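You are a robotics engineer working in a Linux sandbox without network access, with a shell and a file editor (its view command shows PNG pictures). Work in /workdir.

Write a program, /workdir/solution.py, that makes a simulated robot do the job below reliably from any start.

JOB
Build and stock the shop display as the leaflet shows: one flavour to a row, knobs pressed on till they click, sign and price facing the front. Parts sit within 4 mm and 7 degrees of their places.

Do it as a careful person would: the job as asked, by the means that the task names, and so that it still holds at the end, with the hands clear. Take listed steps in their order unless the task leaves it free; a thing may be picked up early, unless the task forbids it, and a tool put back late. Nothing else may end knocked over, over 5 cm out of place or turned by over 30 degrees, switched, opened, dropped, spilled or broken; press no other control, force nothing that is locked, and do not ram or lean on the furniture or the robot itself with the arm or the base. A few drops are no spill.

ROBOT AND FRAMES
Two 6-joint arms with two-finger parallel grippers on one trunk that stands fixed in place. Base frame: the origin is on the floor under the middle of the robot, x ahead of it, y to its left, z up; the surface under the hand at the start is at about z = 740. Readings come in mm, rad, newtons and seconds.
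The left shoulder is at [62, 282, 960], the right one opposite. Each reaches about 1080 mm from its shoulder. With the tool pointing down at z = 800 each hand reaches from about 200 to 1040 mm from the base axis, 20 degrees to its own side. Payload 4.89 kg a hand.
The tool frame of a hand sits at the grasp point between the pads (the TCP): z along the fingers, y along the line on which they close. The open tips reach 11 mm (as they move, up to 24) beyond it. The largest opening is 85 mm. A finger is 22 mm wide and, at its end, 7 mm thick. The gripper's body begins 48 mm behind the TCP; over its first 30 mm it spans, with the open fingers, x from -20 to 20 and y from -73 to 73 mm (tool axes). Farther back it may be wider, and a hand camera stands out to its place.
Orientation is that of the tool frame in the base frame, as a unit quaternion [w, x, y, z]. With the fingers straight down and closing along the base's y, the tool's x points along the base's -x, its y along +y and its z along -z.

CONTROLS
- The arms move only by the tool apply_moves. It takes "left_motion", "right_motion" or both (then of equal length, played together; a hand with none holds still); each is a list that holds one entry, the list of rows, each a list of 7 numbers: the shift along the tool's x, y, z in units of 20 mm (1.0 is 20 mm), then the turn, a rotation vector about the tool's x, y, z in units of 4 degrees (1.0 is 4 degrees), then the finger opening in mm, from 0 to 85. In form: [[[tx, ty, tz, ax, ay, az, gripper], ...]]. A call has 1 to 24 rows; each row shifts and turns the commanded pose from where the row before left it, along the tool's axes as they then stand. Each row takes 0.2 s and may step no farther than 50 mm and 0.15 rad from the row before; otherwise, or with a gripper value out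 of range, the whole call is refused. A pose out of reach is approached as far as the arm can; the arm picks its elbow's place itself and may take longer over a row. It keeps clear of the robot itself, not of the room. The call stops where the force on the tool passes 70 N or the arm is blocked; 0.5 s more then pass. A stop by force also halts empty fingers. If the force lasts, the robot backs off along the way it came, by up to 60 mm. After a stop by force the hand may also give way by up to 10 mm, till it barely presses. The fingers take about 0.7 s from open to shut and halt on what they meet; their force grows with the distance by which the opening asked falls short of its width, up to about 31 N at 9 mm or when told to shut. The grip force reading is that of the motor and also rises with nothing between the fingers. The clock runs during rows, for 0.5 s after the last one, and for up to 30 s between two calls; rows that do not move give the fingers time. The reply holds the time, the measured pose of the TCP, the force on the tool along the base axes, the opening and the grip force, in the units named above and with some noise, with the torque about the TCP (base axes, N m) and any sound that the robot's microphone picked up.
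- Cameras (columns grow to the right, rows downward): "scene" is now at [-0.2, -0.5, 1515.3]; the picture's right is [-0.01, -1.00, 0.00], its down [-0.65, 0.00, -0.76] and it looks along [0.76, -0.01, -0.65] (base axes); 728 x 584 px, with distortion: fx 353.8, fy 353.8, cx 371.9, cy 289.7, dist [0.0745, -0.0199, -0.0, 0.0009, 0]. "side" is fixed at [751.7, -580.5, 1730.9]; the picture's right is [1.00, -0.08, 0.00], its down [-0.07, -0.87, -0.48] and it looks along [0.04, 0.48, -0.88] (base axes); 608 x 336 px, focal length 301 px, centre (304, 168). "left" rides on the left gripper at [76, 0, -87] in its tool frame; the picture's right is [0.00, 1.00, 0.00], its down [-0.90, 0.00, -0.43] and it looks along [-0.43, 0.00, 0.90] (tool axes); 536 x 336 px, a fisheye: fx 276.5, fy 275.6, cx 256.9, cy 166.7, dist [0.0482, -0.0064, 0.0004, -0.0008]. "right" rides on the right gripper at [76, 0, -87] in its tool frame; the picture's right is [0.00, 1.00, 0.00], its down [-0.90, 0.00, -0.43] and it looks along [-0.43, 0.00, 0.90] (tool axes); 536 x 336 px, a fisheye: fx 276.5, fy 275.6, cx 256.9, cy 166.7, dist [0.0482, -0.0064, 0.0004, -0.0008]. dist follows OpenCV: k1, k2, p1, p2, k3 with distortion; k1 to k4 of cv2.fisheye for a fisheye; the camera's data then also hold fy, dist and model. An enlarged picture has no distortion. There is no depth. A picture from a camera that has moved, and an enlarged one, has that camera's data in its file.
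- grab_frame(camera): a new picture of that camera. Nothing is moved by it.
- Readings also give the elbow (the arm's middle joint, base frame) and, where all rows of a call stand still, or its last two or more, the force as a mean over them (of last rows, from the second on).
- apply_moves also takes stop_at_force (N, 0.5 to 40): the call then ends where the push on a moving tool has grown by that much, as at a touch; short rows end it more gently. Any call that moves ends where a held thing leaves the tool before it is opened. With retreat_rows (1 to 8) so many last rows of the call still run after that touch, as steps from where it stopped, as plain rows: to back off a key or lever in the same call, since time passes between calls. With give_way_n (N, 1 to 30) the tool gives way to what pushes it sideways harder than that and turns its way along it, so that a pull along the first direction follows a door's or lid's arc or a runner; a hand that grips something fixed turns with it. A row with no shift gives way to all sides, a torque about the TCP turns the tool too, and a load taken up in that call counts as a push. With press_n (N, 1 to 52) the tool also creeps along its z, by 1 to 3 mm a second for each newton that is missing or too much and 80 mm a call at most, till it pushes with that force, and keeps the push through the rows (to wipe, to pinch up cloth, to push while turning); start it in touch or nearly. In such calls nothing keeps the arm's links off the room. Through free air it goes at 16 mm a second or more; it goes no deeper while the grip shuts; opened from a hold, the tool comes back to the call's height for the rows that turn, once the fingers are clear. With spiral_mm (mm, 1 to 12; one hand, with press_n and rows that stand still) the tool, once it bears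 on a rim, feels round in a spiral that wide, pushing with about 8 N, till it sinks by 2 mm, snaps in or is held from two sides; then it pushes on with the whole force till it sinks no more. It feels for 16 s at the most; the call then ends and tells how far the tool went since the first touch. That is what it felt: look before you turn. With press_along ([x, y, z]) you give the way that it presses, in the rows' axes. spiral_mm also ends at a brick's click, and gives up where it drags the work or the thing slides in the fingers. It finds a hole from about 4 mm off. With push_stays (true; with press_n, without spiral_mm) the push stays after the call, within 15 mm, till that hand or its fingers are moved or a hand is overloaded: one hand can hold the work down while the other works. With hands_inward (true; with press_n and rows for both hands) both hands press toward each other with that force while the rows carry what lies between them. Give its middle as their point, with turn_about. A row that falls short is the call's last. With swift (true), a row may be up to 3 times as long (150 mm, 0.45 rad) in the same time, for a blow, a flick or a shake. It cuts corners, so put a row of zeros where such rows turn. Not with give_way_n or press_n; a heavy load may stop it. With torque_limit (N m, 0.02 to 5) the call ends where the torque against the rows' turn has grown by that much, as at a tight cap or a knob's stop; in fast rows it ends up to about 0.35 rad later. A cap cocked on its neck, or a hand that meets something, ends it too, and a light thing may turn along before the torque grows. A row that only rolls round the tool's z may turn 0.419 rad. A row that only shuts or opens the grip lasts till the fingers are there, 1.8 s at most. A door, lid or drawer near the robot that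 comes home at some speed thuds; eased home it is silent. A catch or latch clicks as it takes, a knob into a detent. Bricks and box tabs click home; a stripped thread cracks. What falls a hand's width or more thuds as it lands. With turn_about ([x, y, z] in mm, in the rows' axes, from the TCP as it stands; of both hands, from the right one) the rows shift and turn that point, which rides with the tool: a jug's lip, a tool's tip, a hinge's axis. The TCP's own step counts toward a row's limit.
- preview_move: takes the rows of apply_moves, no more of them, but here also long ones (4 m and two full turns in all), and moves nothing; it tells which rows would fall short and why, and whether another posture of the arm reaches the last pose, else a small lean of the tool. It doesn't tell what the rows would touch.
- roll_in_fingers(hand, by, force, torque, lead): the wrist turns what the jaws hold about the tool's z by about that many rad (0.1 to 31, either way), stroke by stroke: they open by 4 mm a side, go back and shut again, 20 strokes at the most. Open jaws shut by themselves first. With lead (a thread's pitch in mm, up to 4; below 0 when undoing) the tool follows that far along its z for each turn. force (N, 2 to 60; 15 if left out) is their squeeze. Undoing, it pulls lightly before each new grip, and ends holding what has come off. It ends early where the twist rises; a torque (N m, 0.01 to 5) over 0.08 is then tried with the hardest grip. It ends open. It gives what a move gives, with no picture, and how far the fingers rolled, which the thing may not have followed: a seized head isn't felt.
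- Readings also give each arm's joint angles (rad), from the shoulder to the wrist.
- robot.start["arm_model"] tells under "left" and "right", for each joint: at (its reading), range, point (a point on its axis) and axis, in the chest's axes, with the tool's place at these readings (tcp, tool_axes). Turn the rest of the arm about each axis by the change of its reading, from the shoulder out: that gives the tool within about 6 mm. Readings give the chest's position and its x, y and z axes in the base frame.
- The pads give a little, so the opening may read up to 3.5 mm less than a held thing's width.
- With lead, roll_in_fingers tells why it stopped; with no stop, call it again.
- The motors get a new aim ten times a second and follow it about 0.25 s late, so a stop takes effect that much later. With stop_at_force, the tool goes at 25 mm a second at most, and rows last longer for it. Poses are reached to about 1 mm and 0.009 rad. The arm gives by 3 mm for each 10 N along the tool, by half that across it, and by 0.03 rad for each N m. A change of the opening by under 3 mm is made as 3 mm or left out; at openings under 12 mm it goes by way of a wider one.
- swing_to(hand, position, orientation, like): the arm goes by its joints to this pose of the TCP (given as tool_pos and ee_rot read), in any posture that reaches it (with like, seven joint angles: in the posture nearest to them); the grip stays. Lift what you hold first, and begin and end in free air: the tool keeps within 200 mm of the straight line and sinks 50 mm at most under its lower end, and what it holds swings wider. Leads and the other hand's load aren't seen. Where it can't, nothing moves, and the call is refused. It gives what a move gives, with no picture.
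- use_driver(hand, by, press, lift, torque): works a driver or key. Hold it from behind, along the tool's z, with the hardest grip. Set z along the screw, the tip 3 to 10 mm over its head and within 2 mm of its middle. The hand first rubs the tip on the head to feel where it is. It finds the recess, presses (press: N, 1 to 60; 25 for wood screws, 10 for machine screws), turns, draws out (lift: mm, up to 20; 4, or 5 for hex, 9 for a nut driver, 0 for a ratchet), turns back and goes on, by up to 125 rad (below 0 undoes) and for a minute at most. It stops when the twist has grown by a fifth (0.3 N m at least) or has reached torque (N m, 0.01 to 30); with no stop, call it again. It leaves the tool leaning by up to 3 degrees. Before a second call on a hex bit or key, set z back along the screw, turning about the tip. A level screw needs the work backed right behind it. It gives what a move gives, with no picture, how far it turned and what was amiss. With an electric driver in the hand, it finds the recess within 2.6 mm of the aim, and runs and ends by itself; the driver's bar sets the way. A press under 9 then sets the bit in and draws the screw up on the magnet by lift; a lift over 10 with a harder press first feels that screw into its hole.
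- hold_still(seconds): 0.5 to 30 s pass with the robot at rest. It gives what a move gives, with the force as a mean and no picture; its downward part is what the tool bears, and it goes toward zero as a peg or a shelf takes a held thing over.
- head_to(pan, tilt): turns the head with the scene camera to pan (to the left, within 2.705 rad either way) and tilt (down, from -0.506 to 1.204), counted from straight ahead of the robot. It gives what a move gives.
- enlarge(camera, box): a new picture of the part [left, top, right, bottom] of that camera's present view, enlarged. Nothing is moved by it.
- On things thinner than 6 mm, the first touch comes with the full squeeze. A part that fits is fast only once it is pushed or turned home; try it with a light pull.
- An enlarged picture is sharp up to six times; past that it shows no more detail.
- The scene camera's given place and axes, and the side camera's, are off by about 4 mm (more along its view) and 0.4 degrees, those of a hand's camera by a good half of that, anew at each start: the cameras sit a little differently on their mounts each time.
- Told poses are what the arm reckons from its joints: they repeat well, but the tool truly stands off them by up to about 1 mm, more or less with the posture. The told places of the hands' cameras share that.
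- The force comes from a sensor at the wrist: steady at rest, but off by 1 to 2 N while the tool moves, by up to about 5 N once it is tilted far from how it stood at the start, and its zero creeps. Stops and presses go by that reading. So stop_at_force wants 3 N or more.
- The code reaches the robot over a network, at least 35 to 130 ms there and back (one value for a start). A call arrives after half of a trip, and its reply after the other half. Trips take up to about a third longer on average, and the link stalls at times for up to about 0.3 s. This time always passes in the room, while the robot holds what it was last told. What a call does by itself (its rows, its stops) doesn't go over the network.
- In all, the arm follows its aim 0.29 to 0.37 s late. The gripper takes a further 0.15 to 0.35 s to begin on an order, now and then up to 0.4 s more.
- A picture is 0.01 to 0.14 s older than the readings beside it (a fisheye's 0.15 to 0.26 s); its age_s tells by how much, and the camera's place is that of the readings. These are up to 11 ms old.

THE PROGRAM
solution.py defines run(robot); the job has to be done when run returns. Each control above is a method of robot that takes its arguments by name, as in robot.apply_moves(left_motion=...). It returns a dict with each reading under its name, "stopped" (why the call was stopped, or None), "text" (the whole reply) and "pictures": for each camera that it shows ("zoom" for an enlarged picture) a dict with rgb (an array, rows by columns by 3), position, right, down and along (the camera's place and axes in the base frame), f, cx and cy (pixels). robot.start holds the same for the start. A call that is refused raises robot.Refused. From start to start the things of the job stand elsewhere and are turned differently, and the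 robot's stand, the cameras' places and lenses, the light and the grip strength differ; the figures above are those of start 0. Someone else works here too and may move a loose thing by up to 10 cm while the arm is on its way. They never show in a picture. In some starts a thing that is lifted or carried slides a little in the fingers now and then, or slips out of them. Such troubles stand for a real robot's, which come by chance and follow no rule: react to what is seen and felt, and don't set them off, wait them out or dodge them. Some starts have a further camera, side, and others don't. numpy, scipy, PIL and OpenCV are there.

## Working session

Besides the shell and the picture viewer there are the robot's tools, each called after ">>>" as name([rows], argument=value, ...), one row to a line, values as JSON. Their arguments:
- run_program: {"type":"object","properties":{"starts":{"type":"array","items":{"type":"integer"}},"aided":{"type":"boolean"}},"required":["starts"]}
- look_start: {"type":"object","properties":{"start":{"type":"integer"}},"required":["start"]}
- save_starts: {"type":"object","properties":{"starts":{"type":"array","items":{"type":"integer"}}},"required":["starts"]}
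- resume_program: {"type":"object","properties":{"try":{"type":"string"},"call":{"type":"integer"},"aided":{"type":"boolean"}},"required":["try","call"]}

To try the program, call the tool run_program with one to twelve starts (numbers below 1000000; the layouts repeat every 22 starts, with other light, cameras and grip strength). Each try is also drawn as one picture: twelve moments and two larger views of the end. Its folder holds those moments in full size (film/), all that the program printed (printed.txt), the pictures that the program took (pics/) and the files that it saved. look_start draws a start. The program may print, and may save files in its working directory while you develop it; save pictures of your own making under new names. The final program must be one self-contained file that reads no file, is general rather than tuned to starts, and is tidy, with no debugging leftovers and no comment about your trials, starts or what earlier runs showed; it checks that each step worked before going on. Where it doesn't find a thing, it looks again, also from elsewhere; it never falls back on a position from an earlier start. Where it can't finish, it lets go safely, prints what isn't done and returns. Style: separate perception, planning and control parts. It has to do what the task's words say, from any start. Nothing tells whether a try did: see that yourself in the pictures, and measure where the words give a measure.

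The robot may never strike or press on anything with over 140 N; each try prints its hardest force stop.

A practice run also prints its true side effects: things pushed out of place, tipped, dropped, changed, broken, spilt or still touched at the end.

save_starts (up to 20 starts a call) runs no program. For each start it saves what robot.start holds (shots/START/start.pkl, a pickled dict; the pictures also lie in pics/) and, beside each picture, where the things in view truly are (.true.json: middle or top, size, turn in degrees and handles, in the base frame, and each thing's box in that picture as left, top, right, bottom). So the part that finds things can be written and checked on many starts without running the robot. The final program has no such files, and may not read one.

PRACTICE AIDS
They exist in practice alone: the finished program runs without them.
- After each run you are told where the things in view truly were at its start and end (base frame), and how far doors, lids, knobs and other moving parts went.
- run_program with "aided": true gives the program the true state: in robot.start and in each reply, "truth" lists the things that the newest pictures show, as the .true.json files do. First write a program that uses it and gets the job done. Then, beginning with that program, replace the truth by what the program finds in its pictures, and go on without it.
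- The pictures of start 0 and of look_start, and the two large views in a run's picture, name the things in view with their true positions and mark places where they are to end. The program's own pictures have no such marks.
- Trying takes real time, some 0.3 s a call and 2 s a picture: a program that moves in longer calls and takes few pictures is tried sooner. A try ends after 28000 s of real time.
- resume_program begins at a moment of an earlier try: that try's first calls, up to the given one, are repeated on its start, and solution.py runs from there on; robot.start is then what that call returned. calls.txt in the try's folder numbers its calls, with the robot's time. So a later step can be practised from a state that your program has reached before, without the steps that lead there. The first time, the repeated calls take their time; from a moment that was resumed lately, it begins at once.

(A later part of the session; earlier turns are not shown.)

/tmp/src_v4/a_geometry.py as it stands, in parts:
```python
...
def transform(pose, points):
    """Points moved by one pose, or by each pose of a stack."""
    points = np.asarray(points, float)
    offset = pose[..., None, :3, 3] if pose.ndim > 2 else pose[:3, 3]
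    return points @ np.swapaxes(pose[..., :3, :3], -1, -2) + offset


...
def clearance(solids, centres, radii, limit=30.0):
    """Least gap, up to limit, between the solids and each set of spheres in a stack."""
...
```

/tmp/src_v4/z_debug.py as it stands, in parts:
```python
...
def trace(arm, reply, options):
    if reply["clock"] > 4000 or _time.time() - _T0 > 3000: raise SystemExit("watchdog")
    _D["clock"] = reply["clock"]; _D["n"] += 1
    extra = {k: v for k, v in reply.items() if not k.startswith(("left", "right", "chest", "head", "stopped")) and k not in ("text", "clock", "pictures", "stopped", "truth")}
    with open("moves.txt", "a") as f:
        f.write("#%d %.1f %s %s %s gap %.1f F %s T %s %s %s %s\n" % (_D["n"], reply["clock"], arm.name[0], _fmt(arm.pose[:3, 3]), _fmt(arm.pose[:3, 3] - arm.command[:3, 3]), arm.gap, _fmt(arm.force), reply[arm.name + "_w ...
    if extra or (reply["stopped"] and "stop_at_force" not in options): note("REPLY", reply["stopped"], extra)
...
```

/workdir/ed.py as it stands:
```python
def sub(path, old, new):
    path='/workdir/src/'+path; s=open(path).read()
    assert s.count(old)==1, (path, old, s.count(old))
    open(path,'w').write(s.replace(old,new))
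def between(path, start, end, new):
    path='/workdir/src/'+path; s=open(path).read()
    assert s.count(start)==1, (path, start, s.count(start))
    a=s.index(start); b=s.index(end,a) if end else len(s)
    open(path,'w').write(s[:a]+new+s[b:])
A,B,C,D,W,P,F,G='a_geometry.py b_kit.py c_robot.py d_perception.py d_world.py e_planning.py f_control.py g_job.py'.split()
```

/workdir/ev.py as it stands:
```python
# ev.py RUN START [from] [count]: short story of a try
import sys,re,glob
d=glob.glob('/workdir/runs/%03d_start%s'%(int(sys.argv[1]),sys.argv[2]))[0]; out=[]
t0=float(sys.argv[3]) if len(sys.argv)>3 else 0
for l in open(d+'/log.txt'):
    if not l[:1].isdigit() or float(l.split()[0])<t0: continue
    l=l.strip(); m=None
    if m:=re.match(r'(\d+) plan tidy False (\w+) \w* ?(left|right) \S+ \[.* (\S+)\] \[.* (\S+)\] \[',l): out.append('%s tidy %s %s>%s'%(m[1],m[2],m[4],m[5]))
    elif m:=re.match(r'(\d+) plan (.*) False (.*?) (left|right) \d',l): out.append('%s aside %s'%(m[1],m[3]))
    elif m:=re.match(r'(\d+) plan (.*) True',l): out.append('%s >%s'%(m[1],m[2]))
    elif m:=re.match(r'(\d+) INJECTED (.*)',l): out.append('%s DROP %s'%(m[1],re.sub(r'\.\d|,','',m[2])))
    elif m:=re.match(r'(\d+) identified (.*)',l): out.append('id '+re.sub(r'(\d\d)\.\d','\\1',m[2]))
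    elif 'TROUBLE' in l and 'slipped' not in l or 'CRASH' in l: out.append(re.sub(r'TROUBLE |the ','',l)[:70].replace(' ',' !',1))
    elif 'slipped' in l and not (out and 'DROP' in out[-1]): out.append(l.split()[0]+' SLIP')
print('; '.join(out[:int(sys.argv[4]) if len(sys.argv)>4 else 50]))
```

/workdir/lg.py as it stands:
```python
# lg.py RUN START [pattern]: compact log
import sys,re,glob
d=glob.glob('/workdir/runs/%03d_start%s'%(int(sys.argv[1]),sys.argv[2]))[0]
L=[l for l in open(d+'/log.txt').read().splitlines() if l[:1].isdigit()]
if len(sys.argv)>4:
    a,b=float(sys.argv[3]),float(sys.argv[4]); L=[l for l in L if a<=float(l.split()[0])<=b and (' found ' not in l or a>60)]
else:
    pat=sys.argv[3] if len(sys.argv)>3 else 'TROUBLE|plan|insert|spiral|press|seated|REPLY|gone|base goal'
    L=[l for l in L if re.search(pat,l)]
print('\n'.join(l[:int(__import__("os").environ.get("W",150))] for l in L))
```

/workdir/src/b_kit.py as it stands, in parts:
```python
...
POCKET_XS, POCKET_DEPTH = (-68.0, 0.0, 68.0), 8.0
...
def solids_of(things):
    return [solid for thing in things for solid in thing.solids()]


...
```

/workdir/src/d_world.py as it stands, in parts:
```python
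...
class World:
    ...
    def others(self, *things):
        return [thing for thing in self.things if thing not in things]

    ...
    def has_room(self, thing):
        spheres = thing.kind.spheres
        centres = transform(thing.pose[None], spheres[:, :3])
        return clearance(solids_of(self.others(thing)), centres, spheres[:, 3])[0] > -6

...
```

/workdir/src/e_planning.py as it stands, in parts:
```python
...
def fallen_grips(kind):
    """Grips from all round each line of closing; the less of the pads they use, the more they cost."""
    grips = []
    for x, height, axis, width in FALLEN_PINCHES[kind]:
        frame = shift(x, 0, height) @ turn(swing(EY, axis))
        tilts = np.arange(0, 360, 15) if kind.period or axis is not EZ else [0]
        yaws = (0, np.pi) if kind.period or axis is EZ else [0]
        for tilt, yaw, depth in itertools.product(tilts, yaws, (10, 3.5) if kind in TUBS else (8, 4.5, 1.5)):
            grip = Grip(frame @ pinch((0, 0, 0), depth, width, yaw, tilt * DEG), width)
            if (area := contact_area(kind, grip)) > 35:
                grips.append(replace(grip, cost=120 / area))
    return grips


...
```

```bash
cd /workdir && cat > /tmp/e3.py <<'E'
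from ed import *
between(W,'    def has_room(self, thing):','    def still_there','''    def has_room(self, thing):
        """Whether a thing sinks no deeper into the others, their pins apart, than into a pocket."""
        spheres = thing.kind.spheres
        bodies = [solid for solid in solids_of(self.others(thing)) if solid.half[0] > 4.5]
        return clearance(bodies, transform(thing.pose[None], spheres[:, :3]), spheres[:, 3])[0] > -POCKET_DEPTH - 1.5

''')
E
python3 /tmp/e3.py; python3 exp/reid.py 21 4 510 500; (python3 exp/fallen.py 2 5 7 > /tmp/o1 2>&1 &  timeout 550 python3 exp/fallsim.py short,knob,price,red 6 > /tmp/o2 2>&1; wait); grep -v nothing /tmp/o1 | cut -c1-90; cat /tmp/o2
```

```text
508 [247, 249] was None None [ 742. -147.  794.] now ('shelf', 1.0, array([747., -12., 792.]), 1.68)
same 0 of 1 1s
  [ 857.3 -456.3  797. ] 1 header sign merit 1.51 tilt 0 err 0.4 truetilt 0  1.7s
  [784.5  20.8 766. ] 2 yellow tub merit 1.75 tilt 0 err 123.3 truetilt 0  1.5s
  [752.6 140.4 766. ] 1 yellow tub merit 1.70 tilt 0 err 2.3 truetilt 0  0.4s
  [893.9 342.9 766. ] 1 yellow tub merit 1.77 tilt 0 err 248.5 truetilt 0  0.4s
  [675.3 313.3 766. ] 1 red tub merit 1.81 tilt 0 err 1.4 truetilt 0  0.4s
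  [901.3 286.5 766. ] 1 red tub merit 1.81 tilt 0 err 1.4 truetilt 0  0.4s
  [ 694.  -359.5  750. ] 2 knob merit 1.60 tilt 6 err 0.0 truetilt 0  1.6s
  [ 648. -275.  750.] 1 knob merit 1.89 tilt 10 err 0.0 truetilt 0  0.5s
strays
  [ 850.3 -395.9  754. ] 1 short post merit 1.73 tilt 90 err 0.1 truetilt 90  0.9s
  [ 870.8 -405.3  754. ] 1 tall post merit 1.67 tilt 90 err 1.1 truetilt 90  0.7s
  [642.2 160.9 754. ] 1 red tub merit 1.65 tilt 87 err 1.3 truetilt 86  0.9s
  [ 923.1 -410.1  754. ] 2 tall post merit 1.47 tilt 90 err 1.0 truetilt 90  1.2s
  [ 674.1 -484.   762. ] 1 short post merit 1.77 tilt 107 err 3.7 truetilt 109  0.9s
  [727.8 282.7 754. ] 2 brown tub merit 1.65 tilt 87 err 1.3 truetilt 86  0.8s
  [876.4 235.7 754. ] 2 brown tub merit 1.64 tilt 87 err 1.7 truetilt 86  1.1s
2 missing ['brown tub', 'price block']
  [ 905.4 -456.9  797. ] 1 header sign merit 1.22 tilt 8 err 8.1 truetilt 0  0.7s
  [768.4 251.2 766. ] 2 yellow tub merit 1.82 tilt 0 err 236.9 truetilt 0  1.2s
  [729.2 192.9 766. ] 1 red tub merit 1.83 tilt 0 err 1.4 truetilt 0  0.3s
  [825.  221.4 766. ] 2 red tub merit 1.89 tilt 0 err 1.5 truetilt 0  1.2s
  [833.  321.7 766. ] 2 brown tub merit 1.62 tilt 0 err 1.0 truetilt 0  0.8s
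  [ 673.5 -136.1  764.5] 1 short post merit 1.59 tilt 0 err 0.6 truetilt 0  0.3s
  [ 644.5 -216.9  750. ] 1 knob merit 1.72 tilt 0 err 0.0 truetilt 0  0.5s
strays
  [822.4 100.5 754. ] 1 red tub merit 1.81 tilt 87 err 0.7 truetilt 86  1.3s
  [ 778.  -456.1  762. ] 2 short post merit 1.78 tilt 81 err 0.9 truetilt 80  3.5s
  [ 778.  -456.1  762. ] 2 tall post merit 1.48 tilt 98 err 1.2 truetilt 98  2.1s
  [798.9  73.8 754. ] 1 brown tub merit 1.56 tilt 0 err 1.3 truetilt 0  0.6s
  [ 750.5 -715.9  754. ] 1 yellow tub merit 1.79 tilt 87 err 758.2 truetilt 0  0.5s
  [ 792.5 -132.8  770. ] 2 price block merit 1.46 tilt 5 err 1.1 truetilt 0  6.2s
5 missing ['yellow tub', 'brown tub', 'tall post', 'knob']
  [720.7 156.3 766. ] 1 yellow tub merit 1.83 tilt 0 err 107.1 truetilt 0  0.4s
  [708.6 349.9 766. ] 1 red tub merit 1.81 tilt 0 err 1.6 truetilt 0  0.3s
  [798.9 211.7 766. ] 2 brown tub merit 1.60 tilt 0 err 2.0 truetilt 0  1.1s
  [ 804.8 -372.5  764.5] 2 short post merit 1.72 tilt 0 err 1.4 truetilt 0  0.9s
  [ 717.2 -341.1  750. ] 2 knob merit 1.71 tilt 0 err 0.0 truetilt 0  1.7s
  [ 651.8 -230.8  750. ] 1 knob merit 1.55 tilt 15 err 0.0 truetilt 0  0.6s
strays
  [ 916.8 -453.   754. ] 1 tall post merit 1.69 tilt 90 err 23.2 truetilt 90  0.9s
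  [753.4  59.3 754. ] 2 yellow tub merit 1.66 tilt 0 err 2.0 truetilt 0  2.9s
  [934.4 304.1 754. ] 1 red tub merit 1.76 tilt 87 err 2.1 truetilt 86  0.8s
  [838.1 273.1 754. ] 2 yellow tub merit 1.57 tilt 87 err 196.2 truetilt 0  3.0s
  [ 884.3 -353.4  754. ] 2 header sign merit 1.59 tilt 0 err 0.5 truetilt 0  3.0s
  [ 884.3 -353.4  754. ] 2 tall post merit 1.35 tilt 0 err 1.1 truetilt 0  1.3s
  [820.7 287.1 754. ] 2 brown tub merit 1.53 tilt 87 err 1.3 truetilt 86  2.0s
  [705.9  55.4 754. ] 2 brown tub merit 1.49 tilt 0 err 1.4 truetilt 0  1.7s
  [1036. -498.  754.] 1 short post merit 1.81 tilt 90 err 1.2 truetilt 90  0.4s
7 missing ['red tub', 'price block']
short post [90  0  0] 23s FAIL(bbbb s9 [380. 188.] [ 0.8 -0.6] h0) u lu u u lu
knob [90  0  0] 20s llu lu u lu FAIL( s10 [ 21. -19.] [0.2 1. ] h20) u
knob [180   0   0] 35s lu llu FAIL( s0 [  5. -21.] [0. 0.] h20) FAIL(bb s1 [138.  92.] [ 0. -0.] h0) lu FAIL(ll s4 [160. -18.] [0. 0.] h0)
price block [90  0  0] 28s FAIL( s10 [226.  -5.] [1.  0.3] h0) FAIL( s2 [295.  58.] [0.9 0.5] h0) FAIL( s1 [-280. -109.] [-0.3 -0.9] h0) FAIL( s6 [-340.   10.] [ 0.9 -0.5] h0) FAIL( s1 [-177.  -69.] [-0.3  0.9] h0) FAIL(bb s0 [265.  86.] [-0.9 -0.3] h0)
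price block [-90   0   0] 32s FAIL( s5 [194.   8.] [-0.8 -0.6] h0) FAIL( s10 [361. -43.] [-0.9 -0.4] h0) FAIL( s0 [230. -22.] [1.  0.3] h0) FAIL( s0 [ 37. -91.] [ 0. -1.] h20) FAIL( s4 [ -46. -156.] [ 1.  -0.3] h0) FAIL(bb s3 [387. 136.] [-0.7 -0.7] h0)
price block [ 0 90  0] 10s u u u u u u
price block [  0 -90   0] 13s u u u lu u u
price block [180   0   0] 83s FAIL(ll s8 [-188.  -73.] [-0. -0.] h0) FAIL(ll s4 [ -87. -152.] [-0. -0.] h0) lu FAIL(ll s4 [  -4. -140.] [0. 0.] h0) FAIL(ll s6 [-318.   30.] [0. 0.] h0) FAIL(ll s8 [-267. -126.] [0. 0.] h0)
red tub [86  0  0] 31s u u u u u FAIL(ll s6 [ 2. 21.] [0.2 1. ] h58)
red tub [180   0   0] 49s lu llu lu FAIL(llbbbb s6 [-259.  -75.] [-0. -0.] h0) lu lu
```

```bash
cd /workdir && cat > /tmp/e3.py <<'E'
from ed import *
sub(P,'(8, 4.5, 1.5))','(8, 4.5, 1.5, -2.5))')
sub('z_debug.py','reply["clock"] > 4000 or _time.time() - _T0 > 3000','reply["clock"] > 2600 or _time.time() - _T0 > 2400')
E
python3 /tmp/e3.py; (timeout 550 python3 exp/fallsim.py price 6 > /tmp/o1 2>&1 &  timeout 550 python3 exp/fallsim.py short,knob,tall 8 > /tmp/o2 2>&1; wait); cat /tmp/o1 /tmp/o2; python3 build.py
```

```text
price block [90  0  0] 15s u u u FAIL( s5 [66. 45.] [1. 0.] h20) FAIL( s2 [77. 39.] [ 0.7 -0.7] h20) u
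price block [-90   0   0] 16s u u u lu u u
price block [ 0 90  0] 17s u u u u u lu
price block [  0 -90   0] 16s u u u lu lu u
price block [180   0   0] 54s FAIL(ll s6 [-272.  -37.] [ 0. -0.] h0) lu lu FAIL(ll s6 [-271.   10.] [-0. -0.] h0) lu FAIL(ll s6 [-344.  145.] [-0. -0.] h0)
short post [90  0  0] 30s FAIL(bbbb s9 [380. 188.] [ 0.8 -0.6] h0) u u u u lu u FAIL( s3 [-5. 54.] [0.6 0.8] h20)
knob [90  0  0] 18s u FAIL( s10 [ 92. -15.] [0.8 0.7] h20) lu FAIL( s0 [  8. 141.] [ 0.7 -0.7] h0) FAIL( s0 [  5. -21.] [0.7 0.7] h20) FAIL( s1 [107. -24.] [0.9 0.5] h20) u u
knob [180   0   0] 107s lu FAIL(bb s2 [-109.   57.] [-0.  0.] h20) llblu FAIL(llbbbl s2 [152.  49.] [-0. -0.] h0) llu lu lu FAIL(ll s6 [335. -74.] [-0.  0.] h0)
tall post [90  0  0] 20s u u u lu u lu u u
2606 lines
```

>>> run_program(starts=[202,203,204,205,206,207,208,209,210,211])

```text
start 202: the program ran to its end; ended at 1132 s after 613 calls; force stops 0; side effects: none; picture: runs/022_start202/film.png
truly, at the start (base frame, mm): display base middle [851.0, -55.0, 756.0], turned -90.0 degrees; short post middle [642.0, -58.0, 764.0], turned 66.0 degrees; short post middle [1048.0, -385.0, 764.0], turned -154.0 degrees; display shelf middle [665.0, -363.0, 746.0], turned -94.0 degrees; tall post middle [919.0, -260.0, 781.0], turned -59.0 degrees; tall post middle [870.0, -382.0, 781.0], turned 120.0 degrees; display shelf middle [787.0, -350.0, 746.0], turned -90.0 degrees; header sign middle [967.0, -376.0, 797.0], turned -89.0 degrees; price block middle [621.0, 114.0, 756.0], turned -116.0 degrees; spiral cracker tub middle [876.0, 310.0, 766.0], turned 169.0 degrees; spiral cracker tub middle [720.0, 307.0, 766.0], turned -5.0 degrees; spiral cracker tub middle [802.0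, 168.0, 766.0], turned -114.0 degrees; macaroni tub middle [693.0, 91.0, 766.0], turned 176.0 degrees; macaroni tub middle [973.0, 345.0, 766.0], turned -43.0 degrees; macaroni tub middle [718.0, 202.0, 766.0], turned -117.0 degrees; cheese stick tub middle [919.0, 227.0, 766.0], turned 134.0 degrees
truly, at the end (base frame, mm): display base middle [743.0, -13.0, 756.0], turned -90.0 degrees; short post middle [757.0, 105.0, 784.0], turned 117.0 degrees; short post middle [757.0, -131.0, 784.0], turned -144.0 degrees; display shelf middle [824.0, -13.0, 826.0], turned 90.0 degrees; tall post middle [823.0, 105.0, 801.0], turned 11.0 degrees; tall post middle [824.0, -131.0, 801.0], turned 141.0 degrees; display shelf middle [757.0, -13.0, 792.0], turned 90.0 degrees; header sign middle [823.0, -13.0, 889.0], turned -90.0 degrees; price block middle [645.0, -13.0, 768.0], turned 91.0 degrees; spiral cracker tub middle [691.0, 55.0, 778.0], turned 141.0 degrees; spiral cracker tub middle [691.0, -13.0, 778.0], turned -37.0 degrees; spiral cracker tub middle [691.0, -81.0, 778.0], turned -54.0 degrees; macaroni tub middle [756.0, 55.0, 816.0], turned 164.0 degrees; macaroni tub middle [756.0, -14.0, 816.0], turned -14.0 degrees; macaroni tub middle [756.0, -81.0, 816.0], turned -117.0 degrees; cheese stick tub middle [823.0, -80.0, 850.0], turned 114.0 degrees
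The display is built and stocked.

start 203: the program ran to its end; ended at 1019 s after 547 calls; force stops 0; side effects: none; picture: runs/022_start203/film.png
truly, at the start (base frame, mm): display base middle [877.0, -136.0, 756.0], turned -94.0 degrees; short post middle [626.0, -331.0, 764.0], turned -163.0 degrees; short post middle [870.0, -377.0, 764.0], turned -157.0 degrees; display shelf middle [686.0, -489.0, 746.0], turned -90.0 degrees; tall post middle [870.0, -452.0, 781.0], turned -164.0 degrees; tall post middle [784.0, -696.0, 781.0], turned 10.0 degrees; display shelf middle [771.0, -461.0, 746.0], turned -91.0 degrees; header sign middle [1037.0, -457.0, 797.0], turned -85.0 degrees; price block middle [659.0, -158.0, 756.0], turned -168.0 degrees; spiral cracker tub middle [973.0, 116.0, 766.0], turned 38.0 degrees; spiral cracker tub middle [657.0, 366.0, 766.0], turned -127.0 degrees; spiral cracker tub middle [819.0, 65.0, 766.0], turned -127.0 degrees; macaroni tub middle [855.0, 217.0, 766.0], turned 75.0 degrees; macaroni tub middle [683.0, 132.0, 766.0], turned -58.0 degrees; macaroni tub middle [664.0, 257.0, 766.0], turned 134.0 degrees; cheese stick tub middle [708.0, 19.0, 766.0], turned -88.0 degrees
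truly, at the end (base frame, mm): display base middle [740.0, -106.0, 756.0], turned -94.0 degrees; short post middle [763.0, 11.0, 784.0], turned -139.0 degrees; short post middle [746.0, -224.0, 784.0], turned -141.0 degrees; display shelf middle [820.0, -111.0, 826.0], turned 85.0 degrees; tall post middle [829.0, 6.0, 801.0], turned -89.0 degrees; tall post middle [812.0, -229.0, 801.0], turned 47.0 degrees; display shelf middle [754.0, -107.0, 792.0], turned 86.0 degrees; header sign middle [820.0, -111.0, 889.0], turned -94.0 degrees; price block middle [643.0, -98.0, 768.0], turned -94.0 degrees; spiral cracker tub middle [689.0, -102.0, 778.0], turned 85.0 degrees; spiral cracker tub middle [694.0, -34.0, 778.0], turned -170.0 degrees; spiral cracker tub middle [684.0, -169.0, 778.0], turned -60.0 degrees; macaroni tub middle [754.0, -107.0, 816.0], turned 51.0 degrees; macaroni tub middle [748.0, -175.0, 816.0], turned -63.0 degrees; macaroni tub middle [759.0, -39.0, 816.0], turned 90.0 degrees; cheese stick tub middle [820.0, -112.0, 850.0], turned -63.0 degrees
The display is built and stocked.

start 204: the program ran to its end; ended at 1104 s after 593 calls; force stops 0; side effects: none; picture: runs/022_start204/film.png
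truly, at the start (base frame, mm): display base middle [870.0, -9.0, 756.0], turned -85.0 degrees; short post middle [1075.0, -279.0, 764.0], turned 17.0 degrees; short post middle [669.0, -270.0, 764.0], turned 137.0 degrees; display shelf middle [731.0, -327.0, 746.0], turned -90.0 degrees; tall post middle [930.0, -471.0, 781.0], turned -114.0 degrees; tall post middle [961.0, -327.0, 781.0], turned 178.0 degrees; display shelf middle [847.0, -313.0, 746.0], turned -95.0 degrees; header sign middle [1006.0, -356.0, 797.0], turned -89.0 degrees; price block middle [689.0, 135.0, 756.0], turned 72.0 degrees; spiral cracker tub middle [808.0, 206.0, 766.0], turned -164.0 degrees; spiral cracker tub middle [714.0, 440.0, 766.0], turned -55.0 degrees; spiral cracker tub middle [1066.0, 352.0, 766.0], turned 81.0 degrees; macaroni tub middle [966.0, 362.0, 766.0], turned -30.0 degrees; macaroni tub middle [869.0, 406.0, 766.0], turned 57.0 degrees; macaroni tub middle [719.0, 269.0, 766.0], turned 129.0 degrees; cheese stick tub middle [929.0, 229.0, 766.0], turned 170.0 degrees
truly, at the end (base frame, mm): display base middle [779.0, -21.0, 756.0], turned -88.0 degrees; short post middle [798.0, -139.0, 784.0], turned 19.0 degrees; short post middle [791.0, 97.0, 784.0], turned 170.0 degrees; display shelf middle [861.0, -19.0, 826.0], turned 91.0 degrees; tall post middle [864.0, -137.0, 801.0], turned -93.0 degrees; tall post middle [857.0, 100.0, 801.0], turned -151.0 degrees; display shelf middle [795.0, -21.0, 792.0], turned -88.0 degrees; header sign middle [860.0, -18.0, 889.0], turned -88.0 degrees; price block middle [683.0, -24.0, 768.0], turned -88.0 degrees; spiral cracker tub middle [730.0, -91.0, 778.0], turned -162.0 degrees; spiral cracker tub middle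 [728.0, -23.0, 778.0], turned -33.0 degrees; spiral cracker tub middle [726.0, 46.0, 778.0], turned 43.0 degrees; macaroni tub middle [795.0, -21.0, 816.0], turned -56.0 degrees; macaroni tub middle [794.0, 47.0, 816.0], turned 18.0 degrees; macaroni tub middle [797.0, -89.0, 816.0], turned 119.0 degrees; cheese stick tub middle [862.0, -86.0, 850.0], turned 142.0 degrees
The display is built and stocked.

start 205: the program ran to its end; ended at 1008 s after 536 calls; force stops 0; side effects: none; picture: runs/022_start205/film.png
truly, at the start (base frame, mm): display base middle [840.0, -150.0, 756.0], turned -90.0 degrees; short post middle [886.0, -572.0, 764.0], turned -87.0 degrees; short post middle [804.0, -374.0, 764.0], turned 63.0 degrees; display shelf middle [658.0, -495.0, 746.0], turned -85.0 degrees; tall post middle [1021.0, -359.0, 781.0], turned -50.0 degrees; tall post middle [1107.0, -414.0, 781.0], turned -19.0 degrees; display shelf middle [807.0, -565.0, 746.0], turned -92.0 degrees; header sign middle [948.0, -485.0, 797.0], turned -94.0 degrees; price block middle [671.0, -125.0, 756.0], turned 120.0 degrees; spiral cracker tub middle [855.0, 139.0, 766.0], turned -40.0 degrees; spiral cracker tub middle [674.0, -20.0, 766.0], turned -78.0 degrees; spiral cracker tub middle [944.0, 68.0, 766.0], turned -82.0 degrees; macaroni tub middle [894.0, 261.0, 766.0], turned -100.0 degrees; macaroni tub middle [660.0, 125.0, 766.0], turned 25.0 degrees; macaroni tub middle [734.0, 348.0, 766.0], turned 128.0 degrees; cheese stick tub middle [1052.0, 225.0, 766.0], turned 96.0 degrees
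truly, at the end (base frame, mm): display base middle [760.0, -63.0, 756.0], turned -90.0 degrees; short post middle [774.0, -181.0, 784.0], turned -58.0 degrees; short post middle [777.0, 55.0, 784.0], turned 93.0 degrees; display shelf middle [775.0, -63.0, 792.0], turned 89.0 degrees; tall post middle [843.0, 54.0, 801.0], turned 19.0 degrees; tall post middle [840.0, -182.0, 801.0], turned 90.0 degrees; display shelf middle [842.0, -64.0, 826.0], turned 89.0 degrees; header sign middle [841.0, -64.0, 889.0], turned -90.0 degrees; price block middle [664.0, -62.0, 768.0], turned -90.0 degrees; spiral cracker tub middle [709.0, -63.0, 778.0], turned 39.0 degrees; spiral cracker tub middle [708.0, -131.0, 778.0], turned -89.0 degrees; spiral cracker tub middle [709.0, 5.0, 778.0], turned -33.0 degrees; macaroni tub middle [775.0, -64.0, 816.0], turned -71.0 degrees; macaroni tub middle [774.0, -132.0, 816.0], turned 23.0 degrees; macaroni tub middle [776.0, 4.0, 816.0], turned 86.0 degrees; cheese stick tub middle [841.0, -63.0, 850.0], turned 46.0 degrees
The display is built and stocked.

start 206: the program ran to its end; ended at 1015 s after 566 calls; force stops 0; side effects: none; picture: runs/022_start206/film.png
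truly, at the start (base frame, mm): display base middle [881.0, -46.0, 756.0], turned -91.0 degrees; short post middle [673.0, 18.0, 764.0], turned 33.0 degrees; short post middle [837.0, -250.0, 764.0], turned -155.0 degrees; display shelf middle [670.0, -348.0, 746.0], turned -93.0 degrees; tall post middle [891.0, -501.0, 781.0], turned -13.0 degrees; tall post middle [917.0, -311.0, 781.0], turned 89.0 degrees; display shelf middle [767.0, -366.0, 746.0], turned -94.0 degrees; header sign middle [1029.0, -359.0, 797.0], turned -122.0 degrees; price block middle [717.0, 89.0, 756.0], turned -90.0 degrees; spiral cracker tub middle [1034.0, 332.0, 766.0], turned 10.0 degrees; spiral cracker tub middle [637.0, 319.0, 766.0], turned 97.0 degrees; spiral cracker tub middle [814.0, 216.0, 766.0], turned -97.0 degrees; macaroni tub middle [938.0, 244.0, 766.0], turned -174.0 degrees; macaroni tub middle [822.0, 465.0, 766.0], turned 42.0 degrees; macaroni tub middle [690.0, 199.0, 766.0], turned -134.0 degrees; cheese stick tub middle [902.0, 159.0, 766.0], turned -147.0 degrees
truly, at the end (base frame, mm): display base middle [761.0, -62.0, 756.0], turned -91.0 degrees; short post middle [779.0, 56.0, 784.0], turned 33.0 degrees; short post middle [774.0, -180.0, 784.0], turned -115.0 degrees; display shelf middle [843.0, -64.0, 826.0], turned 89.0 degrees; tall post middle [840.0, -182.0, 801.0], turned 6.0 degrees; tall post middle [845.0, 54.0, 801.0], turned 118.0 degrees; display shelf middle [777.0, -63.0, 792.0], turned 89.0 degrees; header sign middle [842.0, -64.0, 889.0], turned -91.0 degrees; price block middle [664.0, -60.0, 768.0], turned -91.0 degrees; spiral cracker tub middle [711.0, 8.0, 778.0], turned -22.0 degrees; spiral cracker tub middle [710.0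, -62.0, 778.0], turned 127.0 degrees; spiral cracker tub middle [708.0, -129.0, 778.0], turned -109.0 degrees; macaroni tub middle [777.0, -63.0, 816.0], turned 155.0 degrees; macaroni tub middle [778.0, 5.0, 816.0], turned -1.0 degrees; macaroni tub middle [775.0, -131.0, 816.0], turned -146.0 degrees; cheese stick tub middle [840.0, -132.0, 850.0], turned -169.0 degrees
The display is built and stocked.

start 207: the program ran to its end; ended at 985 s after 528 calls; force stops 0; side effects: none; picture: runs/022_start207/film.png
truly, at the start (base frame, mm): display base middle [846.0, -97.0, 756.0], turned -86.0 degrees; short post middle [1000.0, -545.0, 764.0], turned -119.0 degrees; short post middle [858.0, -378.0, 764.0], turned 107.0 degrees; display shelf middle [672.0, -454.0, 746.0], turned -81.0 degrees; tall post middle [1043.0, -416.0, 781.0], turned -128.0 degrees; tall post middle [853.0, -298.0, 781.0], turned -77.0 degrees; display shelf middle [773.0, -416.0, 746.0], turned -93.0 degrees; header sign middle [929.0, -449.0, 797.0], turned -92.0 degrees; price block middle [663.0, -90.0, 756.0], turned -14.0 degrees; spiral cracker tub middle [1005.0, 164.0, 766.0], turned -178.0 degrees; spiral cracker tub middle [885.0, 208.0, 766.0], turned -139.0 degrees; spiral cracker tub middle [807.0, 121.0, 766.0], turned 20.0 degrees; macaroni tub middle [664.0, 378.0, 766.0], turned 100.0 degrees; macaroni tub middle [681.0, 198.0, 766.0], turned -79.0 degrees; macaroni tub middle [623.0, 102.0, 766.0], turned -113.0 degrees; cheese stick tub middle [797.0, 274.0, 766.0], turned 130.0 degrees
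truly, at the end (base frame, mm): display base middle [756.0, -84.0, 756.0], turned -86.0 degrees; short post middle [779.0, -201.0, 784.0], turned -135.0 degrees; short post middle [763.0, 35.0, 784.0], turned 142.0 degrees; display shelf middle [837.0, -79.0, 826.0], turned 94.0 degrees; tall post middle [845.0, -196.0, 801.0], turned -25.0 degrees; tall post middle [828.0, 39.0, 801.0], turned -52.0 degrees; display shelf middle [771.0, -83.0, 792.0], turned 94.0 degrees; header sign middle [796.0, -407.0, 797.0], turned -82.0 degrees; price block middle [811.0, -603.0, 756.0], turned 4.0 degrees; spiral cracker tub middle [1005.0, 164.0, 766.0], turned -178.0 degrees; spiral cracker tub middle [885.0, 208.0, 766.0], turned -139.0 degrees; spiral cracker tub middle [807.0, 121.0, 766.0], turned 20.0 degrees; macaroni tub middle [664.0, 378.0, 766.0], turned 100.0 degrees; macaroni tub middle [681.0, 198.0, 766.0], turned -79.0 degrees; macaroni tub middle [623.0, 102.0, 766.0], turned -113.0 degrees; cheese stick tub middle [797.0, 274.0, 766.0], turned 130.0 degrees
Not done: right knob not in its place, right yellow tub not in its place, middle yellow tub not in its place, left yellow tub not in its place, right red tub not in its place, middle red tub not in its place, left red tub not in its place, right brown tub not in its place, middle brown tub not in its place, left brown tub not in its place, price block not in its place, header sign not in its place (last trouble: the header sign is not seen from close by)

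start 208: the program ran to its end; ended at 962 s after 488 calls; force stops 0; side effects: none; picture: runs/022_start208/film.png
truly, at the start (base frame, mm): display base middle [823.0, -124.0, 756.0], turned -89.0 degrees; short post middle [1085.0, -361.0, 764.0], turned -101.0 degrees; short post middle [1066.0, -307.0, 764.0], turned -3.0 degrees; display shelf middle [677.0, -497.0, 746.0], turned -89.0 degrees; tall post middle [855.0, -678.0, 781.0], turned 89.0 degrees; tall post middle [991.0, -214.0, 781.0], turned -154.0 degrees; display shelf middle [868.0, -457.0, 746.0], turned -84.0 degrees; header sign middle [960.0, -437.0, 797.0], turned -90.0 degrees; price block middle [653.0, -43.0, 756.0], turned -156.0 degrees; spiral cracker tub middle [755.0, 384.0, 766.0], turned -32.0 degrees; spiral cracker tub middle [717.0, 261.0, 766.0], turned -99.0 degrees; spiral cracker tub middle [646.0, 155.0, 766.0], turned 117.0 degrees; macaroni tub middle [981.0, 182.0, 766.0], turned 145.0 degrees; macaroni tub middle [630.0, 266.0, 766.0], turned 164.0 degrees; macaroni tub middle [886.0, 182.0, 766.0], turned -124.0 degrees; cheese stick tub middle [910.0, 91.0, 766.0], turned -26.0 degrees
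truly, at the end (base frame, mm): display base middle [755.0, -79.0, 756.0], turned -89.0 degrees; short post middle [767.0, 40.0, 784.0], turned 161.0 degrees; short post middle [771.0, -197.0, 784.0], turned -22.0 degrees; display shelf middle [769.0, -79.0, 792.0], turned 91.0 degrees; tall post middle [838.0, -195.0, 801.0], turned 130.0 degrees; tall post middle [833.0, 41.0, 801.0], turned -143.0 degrees; display shelf middle [882.0, -428.0, 746.0], turned -89.0 degrees; header sign middle [868.0, -540.0, 797.0], turned 1.0 degrees; price block middle [785.0, -428.0, 756.0], turned 91.0 degrees; spiral cracker tub middle [755.0, 384.0, 766.0], turned -32.0 degrees; spiral cracker tub middle [717.0, 261.0, 766.0], turned -99.0 degrees; spiral cracker tub middle [646.0, 155.0, 766.0], turned 117.0 degrees; macaroni tub middle [981.0, 182.0, 766.0], turned 145.0 degrees; macaroni tub middle [630.0, 266.0, 766.0], turned 164.0 degrees; macaroni tub middle [886.0, 182.0, 766.0], turned -124.0 degrees; cheese stick tub middle [910.0, 91.0, 766.0], turned -26.0 degrees
Not done: top shelf not in its place, left knob not in its place, right knob not in its place, right yellow tub not in its place, middle yellow tub not in its place, left yellow tub not in its place, right red tub not in its place, middle red tub not in its place, left red tub not in its place, right brown tub not in its place, middle brown tub not in its place, left brown tub not in its place, price block not in its place, header sign not in its place (last trouble: no way to get at the shelf)

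start 209: the program ran to its end; ended at 978 s after 523 calls; force stops 0; side effects: none; picture: runs/022_start209/film.png
truly, at the start (base frame, mm): display base middle [879.0, -45.0, 756.0], turned -88.0 degrees; short post middle [884.0, -257.0, 764.0], turned 164.0 degrees; short post middle [836.0, -269.0, 764.0], turned -101.0 degrees; display shelf middle [666.0, -459.0, 746.0], turned -94.0 degrees; tall post middle [889.0, -394.0, 781.0], turned -74.0 degrees; tall post middle [862.0, -340.0, 781.0], turned -64.0 degrees; display shelf middle [770.0, -374.0, 746.0], turned -91.0 degrees; header sign middle [969.0, -334.0, 797.0], turned -102.0 degrees; price block middle [694.0, 35.0, 756.0], turned -31.0 degrees; spiral cracker tub middle [879.0, 470.0, 766.0], turned -65.0 degrees; spiral cracker tub middle [646.0, 434.0, 766.0], turned -9.0 degrees; spiral cracker tub middle [981.0, 206.0, 766.0], turned 90.0 degrees; macaroni tub middle [911.0, 143.0, 766.0], turned 89.0 degrees; macaroni tub middle [848.0, 241.0, 766.0], turned 71.0 degrees; macaroni tub middle [752.0, 426.0, 766.0], turned -23.0 degrees; cheese stick tub middle [1020.0, 332.0, 766.0], turned 141.0 degrees
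truly, at the end (base frame, mm): display base middle [738.0, -31.0, 756.0], turned -89.0 degrees; short post middle [756.0, -149.0, 784.0], turned 174.0 degrees; short post middle [752.0, 86.0, 784.0], turned -71.0 degrees; display shelf middle [820.0, -30.0, 826.0], turned 91.0 degrees; tall post middle [821.0, -148.0, 801.0], turned -63.0 degrees; tall post middle [818.0, 88.0, 801.0], turned -14.0 degrees; display shelf middle [754.0, -31.0, 792.0], turned 91.0 degrees; header sign middle [820.0, -30.0, 889.0], turned -89.0 degrees; price block middle [642.0, -33.0, 768.0], turned -89.0 degrees; spiral cracker tub middle [685.0, 36.0, 778.0], turned -45.0 degrees; spiral cracker tub middle [687.0, -32.0, 778.0], turned 12.0 degrees; spiral cracker tub middle [688.0, -101.0, 778.0], turned 91.0 degrees; macaroni tub middle [755.0, -100.0, 816.0], turned 89.0 degrees; macaroni tub middle [755.0, -31.0, 816.0], turned 42.0 degrees; macaroni tub middle [753.0, 37.0, 816.0], turned -62.0 degrees; cheese stick tub middle [819.0, 39.0, 850.0], turned 82.0 degrees
The display is built and stocked.

start 210: the program ran to its end; ended at 993 s after 537 calls; force stops 0; side effects: none; picture: runs/022_start210/film.png
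truly, at the start (base frame, mm): display base middle [839.0, -1.0, 756.0], turned -88.0 degrees; short post middle [1083.0, -229.0, 764.0], turned -124.0 degrees; short post middle [884.0, -444.0, 764.0], turned -84.0 degrees; display shelf middle [646.0, -346.0, 746.0], turned -89.0 degrees; tall post middle [894.0, -375.0, 781.0], turned -132.0 degrees; tall post middle [933.0, -560.0, 781.0], turned -36.0 degrees; display shelf middle [805.0, -407.0, 746.0], turned -93.0 degrees; header sign middle [946.0, -359.0, 797.0], turned -91.0 degrees; price block middle [662.0, -49.0, 756.0], turned 132.0 degrees; spiral cracker tub middle [733.0, 308.0, 766.0], turned -151.0 degrees; spiral cracker tub middle [879.0, 282.0, 766.0], turned 97.0 degrees; spiral cracker tub middle [646.0, 304.0, 766.0], turned 158.0 degrees; macaroni tub middle [985.0, 314.0, 766.0], turned -41.0 degrees; macaroni tub middle [949.0, 190.0, 766.0], turned -89.0 degrees; macaroni tub middle [711.0, 451.0, 766.0], turned -61.0 degrees; cheese stick tub middle [803.0, 198.0, 766.0], turned -93.0 degrees
truly, at the end (base frame, mm): display base middle [738.0, -34.0, 756.0], turned -89.0 degrees; short post middle [756.0, -151.0, 784.0], turned -160.0 degrees; short post middle [750.0, 85.0, 784.0], turned -43.0 degrees; display shelf middle [753.0, -33.0, 792.0], turned 92.0 degrees; tall post middle [815.0, 86.0, 801.0], turned -101.0 degrees; tall post middle [822.0, -150.0, 801.0], turned 26.0 degrees; display shelf middle [819.0, -31.0, 826.0], turned 91.0 degrees; header sign middle [819.0, -32.0, 889.0], turned -89.0 degrees; price block middle [641.0, -36.0, 768.0], turned -89.0 degrees; spiral cracker tub middle [686.0, -35.0, 778.0], turned -119.0 degrees; spiral cracker tub middle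 [684.0, 33.0, 778.0], turned 69.0 degrees; spiral cracker tub middle [688.0, -103.0, 778.0], turned 149.0 degrees; macaroni tub middle [753.0, -33.0, 816.0], turned 1.0 degrees; macaroni tub middle [755.0, -100.0, 816.0], turned -88.0 degrees; macaroni tub middle [751.0, 35.0, 816.0], turned -99.0 degrees; cheese stick tub middle [819.0, -99.0, 850.0], turned -112.0 degrees
The display is built and stocked.

start 211: the program ran to its end; ended at 992 s after 497 calls; force stops 0; side effects: none; picture: runs/022_start211/film.png
truly, at the start (base frame, mm): display base middle [838.0, -14.0, 756.0], turned -92.0 degrees; short post middle [865.0, -218.0, 764.0], turned 170.0 degrees; short post middle [851.0, -521.0, 764.0], turned 160.0 degrees; display shelf middle [693.0, -310.0, 746.0], turned -89.0 degrees; tall post middle [998.0, -90.0, 781.0], turned 9.0 degrees; tall post middle [1042.0, -305.0, 781.0], turned 145.0 degrees; display shelf middle [776.0, -333.0, 746.0], turned -90.0 degrees; header sign middle [932.0, -303.0, 797.0], turned -93.0 degrees; price block middle [771.0, 212.0, 756.0], turned 166.0 degrees; spiral cracker tub middle [871.0, 309.0, 766.0], turned -130.0 degrees; spiral cracker tub middle [722.0, 324.0, 766.0], turned 133.0 degrees; spiral cracker tub middle [970.0, 188.0, 766.0], turned -27.0 degrees; macaroni tub middle [958.0, 349.0, 766.0], turned -84.0 degrees; macaroni tub middle [702.0, 503.0, 766.0], turned -89.0 degrees; macaroni tub middle [732.0, 408.0, 766.0], turned 92.0 degrees; cheese stick tub middle [791.0, 477.0, 766.0], turned 91.0 degrees
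truly, at the end (base frame, mm): display base middle [740.0, -14.0, 756.0], turned -92.0 degrees; short post middle [758.0, 103.0, 784.0], turned -163.0 degrees; short post middle [751.0, -132.0, 784.0], turned -170.0 degrees; display shelf middle [755.0, -15.0, 792.0], turned 88.0 degrees; tall post middle [824.0, 102.0, 801.0], turned 17.0 degrees; tall post middle [817.0, -135.0, 801.0], turned -107.0 degrees; display shelf middle [821.0, -17.0, 826.0], turned 88.0 degrees; header sign middle [820.0, -16.0, 889.0], turned -92.0 degrees; price block middle [643.0, -10.0, 768.0], turned -92.0 degrees; spiral cracker tub middle [690.0, 55.0, 778.0], turned -104.0 degrees; spiral cracker tub middle [688.0, -12.0, 778.0], turned 161.0 degrees; spiral cracker tub middle [686.0, -80.0, 778.0], turned -29.0 degrees; macaroni tub middle [754.0, -83.0, 816.0], turned -95.0 degrees; macaroni tub middle [757.0, 53.0, 816.0], turned -140.0 degrees; macaroni tub middle [755.0, -15.0, 816.0], turned 39.0 degrees; cheese stick tub middle [822.0, 51.0, 850.0], turned 29.0 degrees
The display is built and stocked.
```

```bash
cd /workdir; for s in 202 203 204 205 206 209 210 211; do echo "== $s"; python3 ev.py 22 $s 0 80 | tr ';' '\n' | grep -v ' >' | tr '\n' ';' | cut -c1-700; echo; done; echo; python3 ev.py 22 207 0 45; echo;  python3 ev.py 22 208 0 40; grep -h -E "price|side" runs/022_start202/log.txt | grep -v 'fit price' | awk '!s[$0]++' | head -40
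```

```text
== 202
id price block up 0.99 [624 111 756]; 84 tidy price 1.0>1.0; 374 aside header sign; 592 aside header sign;

== 203
id price block up 1.00 [659 -158 756];

== 204
id short post up 1.00 [1074 -279 764]; id price block up 1.00 [689 133 756]; 141 !knob has moved; 346 aside header sign; 560 aside header sign;

== 205
id price block up 0.99 [671 -124 756]; 64 tidy price 1.0>1.0;

== 206
id price block up 1.00 [716 88 756];

== 209
id price block up 1.00 [692 36 760]; 625 SLIP; id red tub up 1.00 [910 146 766];

== 210
id price block up 1.00 [662 -48 756];

== 211
id price block up 1.00 [772 211 756];


id short post up 1.00 [999 -544 764]; id price block up 1.00 [662 -89 756]; 166 >left tall post; 199 >right tall post; 242 >left short post; 279 aside header sign; 307 >right short post; 344 >middle shelf; 390 >top shelf; 440 >left knob; 476 aside header sign; 484 !header sign is not where it was; id header sign up -0.07 [926 -405 751]; 504 tidy header -0.1>-0.1; id header sign up -0.07 [699 -408 751]; 546 tidy header -0.1>1.0; id None [790 -407 797]; 588 !header sign is not seen from close by; id None [795 -407 797]; 604 !header sign is not seen from close by; id None [795 -407 797]; 619 !header sign is not seen from close by; id None [795 -407 797]; 635 !header sign is not seen from close by; id None [795 -407 797]; 650 !header sign is not seen from close by; id None [795 -407 797]; 665 !header sign is not seen from close by; id None [795 -407 797]; 681 !header sign is not seen from close by; id None [795 -407 797]; 697 !header sign is not seen from close by; id None [795 -407 797]; 712 !header sign is not seen from close by; id None [795 -407 797]; 728 !header sign is not seen from close by; id None [795 -407 797]; 744 !header sign is not seen from close by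; id None [795 -407 797]; 760 !header sign is not seen from close by; id None [795 -407 797]; 776 !header sign is not seen from close by; id None [795 -407 797]; 792 !header sign is not seen from close by; id None [795 -407 797]

id price block up 1.00 [653 -42 756]; 125 >left tall post; 157 >right tall post; 199 >left short post; 247 aside header sign; 282 >right short post; 316 >middle shelf; 362 aside shelf; 396 aside shelf; 422 aside header sign; 451 aside knob; 458 !knob is not where it was; 463 aside knob; 497 aside knob; 524 aside price block; 555 !no way to get at shelf; id shelf up 1.00 [882 -426 746]; 568 aside shelf; 599 aside shelf; 625 !no way to get at shelf; id shelf up 1.00 [882 -426 746]; 638 aside shelf; 670 aside shelf; 695 !no way to get at shelf; id shelf up 1.00 [882 -426 746]; 708 aside shelf; 742 aside shelf; 768 !no way to get at shelf; id shelf up 1.00 [882 -427 746]; 781 aside shelf; 814 aside shelf; 840 !no way to get at shelf; id shelf up 1.00 [881 -427 746]; 853 aside shelf; 885 aside shelf; 912 !no way to get at shelf; id shelf up 1.00 [882 -426 746]; 924 aside shelf
7 found price block [625.9 118.7 740.0] 0.92 1.00
47 found price block [621.9 113.1 740.0] 0.93 1.00
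84   lies price block [621.9 112.5 756.0] -1.00 0.96 286 0.90 0.00
84   lies price block [621.9 112.5 756.0] 1.00 0.96 286 0.78 0.00
84   lies price block [621.9 112.5 756.0] 1.00 0.96 286 0.89 0.00
84   lies price block [621.9 112.5 756.0] -1.00 0.96 286 0.79 0.00
84   lies price block [622.6 110.2 760.7] -0.99 0.90 211 0.87 0.00
84   lies price block [622.6 110.2 760.7] 0.99 0.90 211 0.85 0.00
84   lies price block [622.6 110.2 760.7] 0.99 0.90 211 0.88 0.00
84   lies price block [622.6 110.2 760.7] -0.99 0.90 211 0.89 0.00
84   lies price block [624.3 111.5 756.0] 0.99 0.99 190 0.94 0.00
84   lies price block [624.3 111.5 756.0] -0.99 0.99 190 0.95 0.00
84   lies price block [624.3 111.5 756.0] -0.99 0.99 190 0.94 0.00
84   lies price block [624.3 111.5 756.0] 0.99 0.99 190 0.95 0.00
84   lies price block [621.9 112.6 756.0] -1.00 0.96 286 0.90 0.00
84   lies price block [621.9 112.6 756.0] 1.00 0.96 286 0.78 0.00
84   lies price block [621.9 112.6 756.0] 1.00 0.96 286 0.89 0.00
84   lies price block [621.9 112.6 756.0] -1.00 0.96 286 0.79 0.00
84   lies price block [623.4 109.8 760.8] -0.97 0.87 211 0.88 0.00
84   lies price block [623.4 109.8 760.8] 0.97 0.87 211 0.85 0.00
84   lies price block [623.4 109.8 760.8] 0.97 0.87 211 0.89 0.00
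84   lies price block [621.9 112.5 756.0] 1.00 0.95 286 0.89 0.00
84   lies price block [621.9 112.5 756.0] -1.00 0.95 286 0.79 0.00
84   lies price block [621.9 112.5 756.0] -1.00 0.95 286 0.90 0.00
84   lies price block [621.9 112.5 756.0] 1.00 0.95 286 0.77 0.00
84   lies price block [624.3 111.5 755.9] 0.99 0.95 204 0.94 0.00
84   lies price block [624.3 111.5 755.9] -0.99 0.95 204 0.95 0.00
84   lies price block [588.7 167.5 747.0] -0.00 0.21 182 0.87 -1.00
84   lies price block [588.7 167.5 747.0] 0.00 0.21 182 -0.85 0.00
84   lies price block [588.7 167.5 747.0] 0.00 0.21 182 0.88 0.21
84   lies price block [588.7 167.5 747.0] -0.00 0.21 182 -0.85 0.00
84   lies price block [573.9 169.3 754.3] 0.27 0.34 221 0.81 -0.95
84   lies price block [573.9 169.3 754.3] -0.27 0.34 221 -0.86 0.00
84   lies price block [573.9 169.3 754.3] -0.27 0.34 221 0.80 -0.47
84   lies price block [573.9 169.3 754.3] 0.27 0.34 221 -0.86 0.00
84 identified price block up 0.99 [624.3 111.5 756.0]
84 plan tidy False price block left 2.01 [-0.1 0.1 1.0] [0.0 0.0 1.0] [799.0 286.6 740.0]
101 gripped price block 14.10 [-0.6 0.6 -0.2]
585 REPLY stopped in row 8 (left hand): it sank and bears again, or is held from two sides; the commanded pose is now the measured one {'the left tool went since the first touch': [-0.3, -0.8, -8.0]}
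1015 plan price block True price block left 3.91 [-90.0 -0.1 -8.2]
```

```bash
cd /workdir && W=110 python3 lg.py 22 202 1015 1200 | grep -v -E 'fit (yellow|red|brown)|seated .* tub' | head -60; grep -n "pic" runs/022_start202/log.txt | awk '$1~/:(7|8)[0-9]$/' | head
```

```text
1015 pic 547 left
1015 display [-0.2 0.5 -0.0] 0.84 673
1015 plan price block True price block left 3.91 [-90.0 -0.1 -8.2]
1020 pic 549 left
1020 settle 0 [0.5 -0.7 0.4]
1024 pic 551 left
1025 settle 1 [-0.5 -0.1 0.2]
1027 gripped price block 14.10 [-0.0 0.4 0.2]
1033 pic 556 left
1033 display [0.4 -0.2 0.0] 0.85 790
1033   fit price block 0.92 72 [0.5 -0.1 -1.5 -0.0 0.3 -0.2]
1044 settle 4 [0.2 -0.2 -0.4]
1044 pic 564 left
1044 display [-0.2 -0.0 0.0] 0.81 400
1044   fit price block 1.00 72 [0.2 0.5 -0.4 -0.0 0.1 -0.2]
1048 settle 4 [0.3 -0.4 -0.1]
1051 insert price block True -0.82 [0.3 -0.4 1.3]
1055 pic 572 left
1055 display [0.0 0.1 0.0] 0.84 823
1055   fit price block 1.00 94 [-0.6 -0.1 -0.2 0.0 0.0 0.2]
1055 seated price block 0.39 0.35 [-0.3 -0.1 -0.2]
1055 plan header sign True header sign right 1.89 [90.0 0.1 8.2]
1068 pic 576 scene
1068 pic 577 right
1070 settle 0 [-0.2 -0.0 -0.2]
1072 pic 580 scene
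1072 pic 581 right
1074 settle 1 [0.2 0.2 0.3]
1075 gripped header sign 11.80 [-0.2 0.4 0.4]
1082 pic 586 right
1082 pic 587 scene
1082 display [-1.0 1.3 0.0] 0.89 4525
1082   seat tall post 0.93 44 [-0.2 0.2 -0.1 -0.0 -0.0 -0.0]
1082   seat tall post 0.95 44 [-0.3 0.1 -0.1 -0.0 -0.0 -0.0]
1082   fit header sign 0.66 414 [0.0 0.3 0.5 -0.4 -0.0 0.1]
1082   fit header sign 0.56 417 [-2.6 0.4 -3.8 -0.2 -0.0 0.2]
1082   fit header sign 0.51 430 [-1.9 0.7 -11.9 -0.5 -0.0 -0.0]
1082   fit header sign 0.91 411 [-2.6 0.4 0.5 -0.3 -0.1 0.1]
1082   fit header sign 0.90 412 [-2.6 0.4 0.5 -0.3 -0.1 0.1]
1082   fit header sign 0.93 409 [-2.6 0.2 0.4 -0.8 -0.1 0.2]
1093 settle 4 [0.3 1.1 0.3 0.5 1.1 -1.1]
1093 pic 595 right
1093 pic 596 scene
1093 display [0.3 -0.0 0.0] 0.89 4437
1093   seat tall post 0.94 33 [0.1 -0.0 -0.0 0.1 -0.1 -0.0]
1093   seat tall post 0.94 32 [0.1 0.0 -0.0 0.1 -0.0 -0.0]
1093   fit header sign 0.93 410 [-0.1 -0.0 -0.2 0.1 -0.1 0.1]
1099 settle 4 [-0.3 -0.7 -0.1 0.3 -0.7 0.2]
1102 insert header sign True -0.14 [0.1 -0.6 1.9]
1105 pic 604 right
1105 pic 605 scene
1105 display [-0.0 -0.5 -0.0] 0.88 4502
1105   fit header sign 0.97 478 [0.7 -0.3 -0.0 0.2 0.0 0.0]
1105 seated header sign 0.41 0.16 [0.3 -0.1 -0.1]
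1112 pic 607 scene
1119 pic 610 right
1124 pic 612 right
1124 display [-0.3 0.3 0.0] 0.88 7597
1124   fit price block 0.77 165 [-0.3 -0.2 -0.6 -0.0 -0.1 -0.1]
1124   fit price block 0.75 171 [0.8 1.4 -2.0 3.1 -1.8 0.0]
56:78 pic 31 left
57:84 pic 33 left
```

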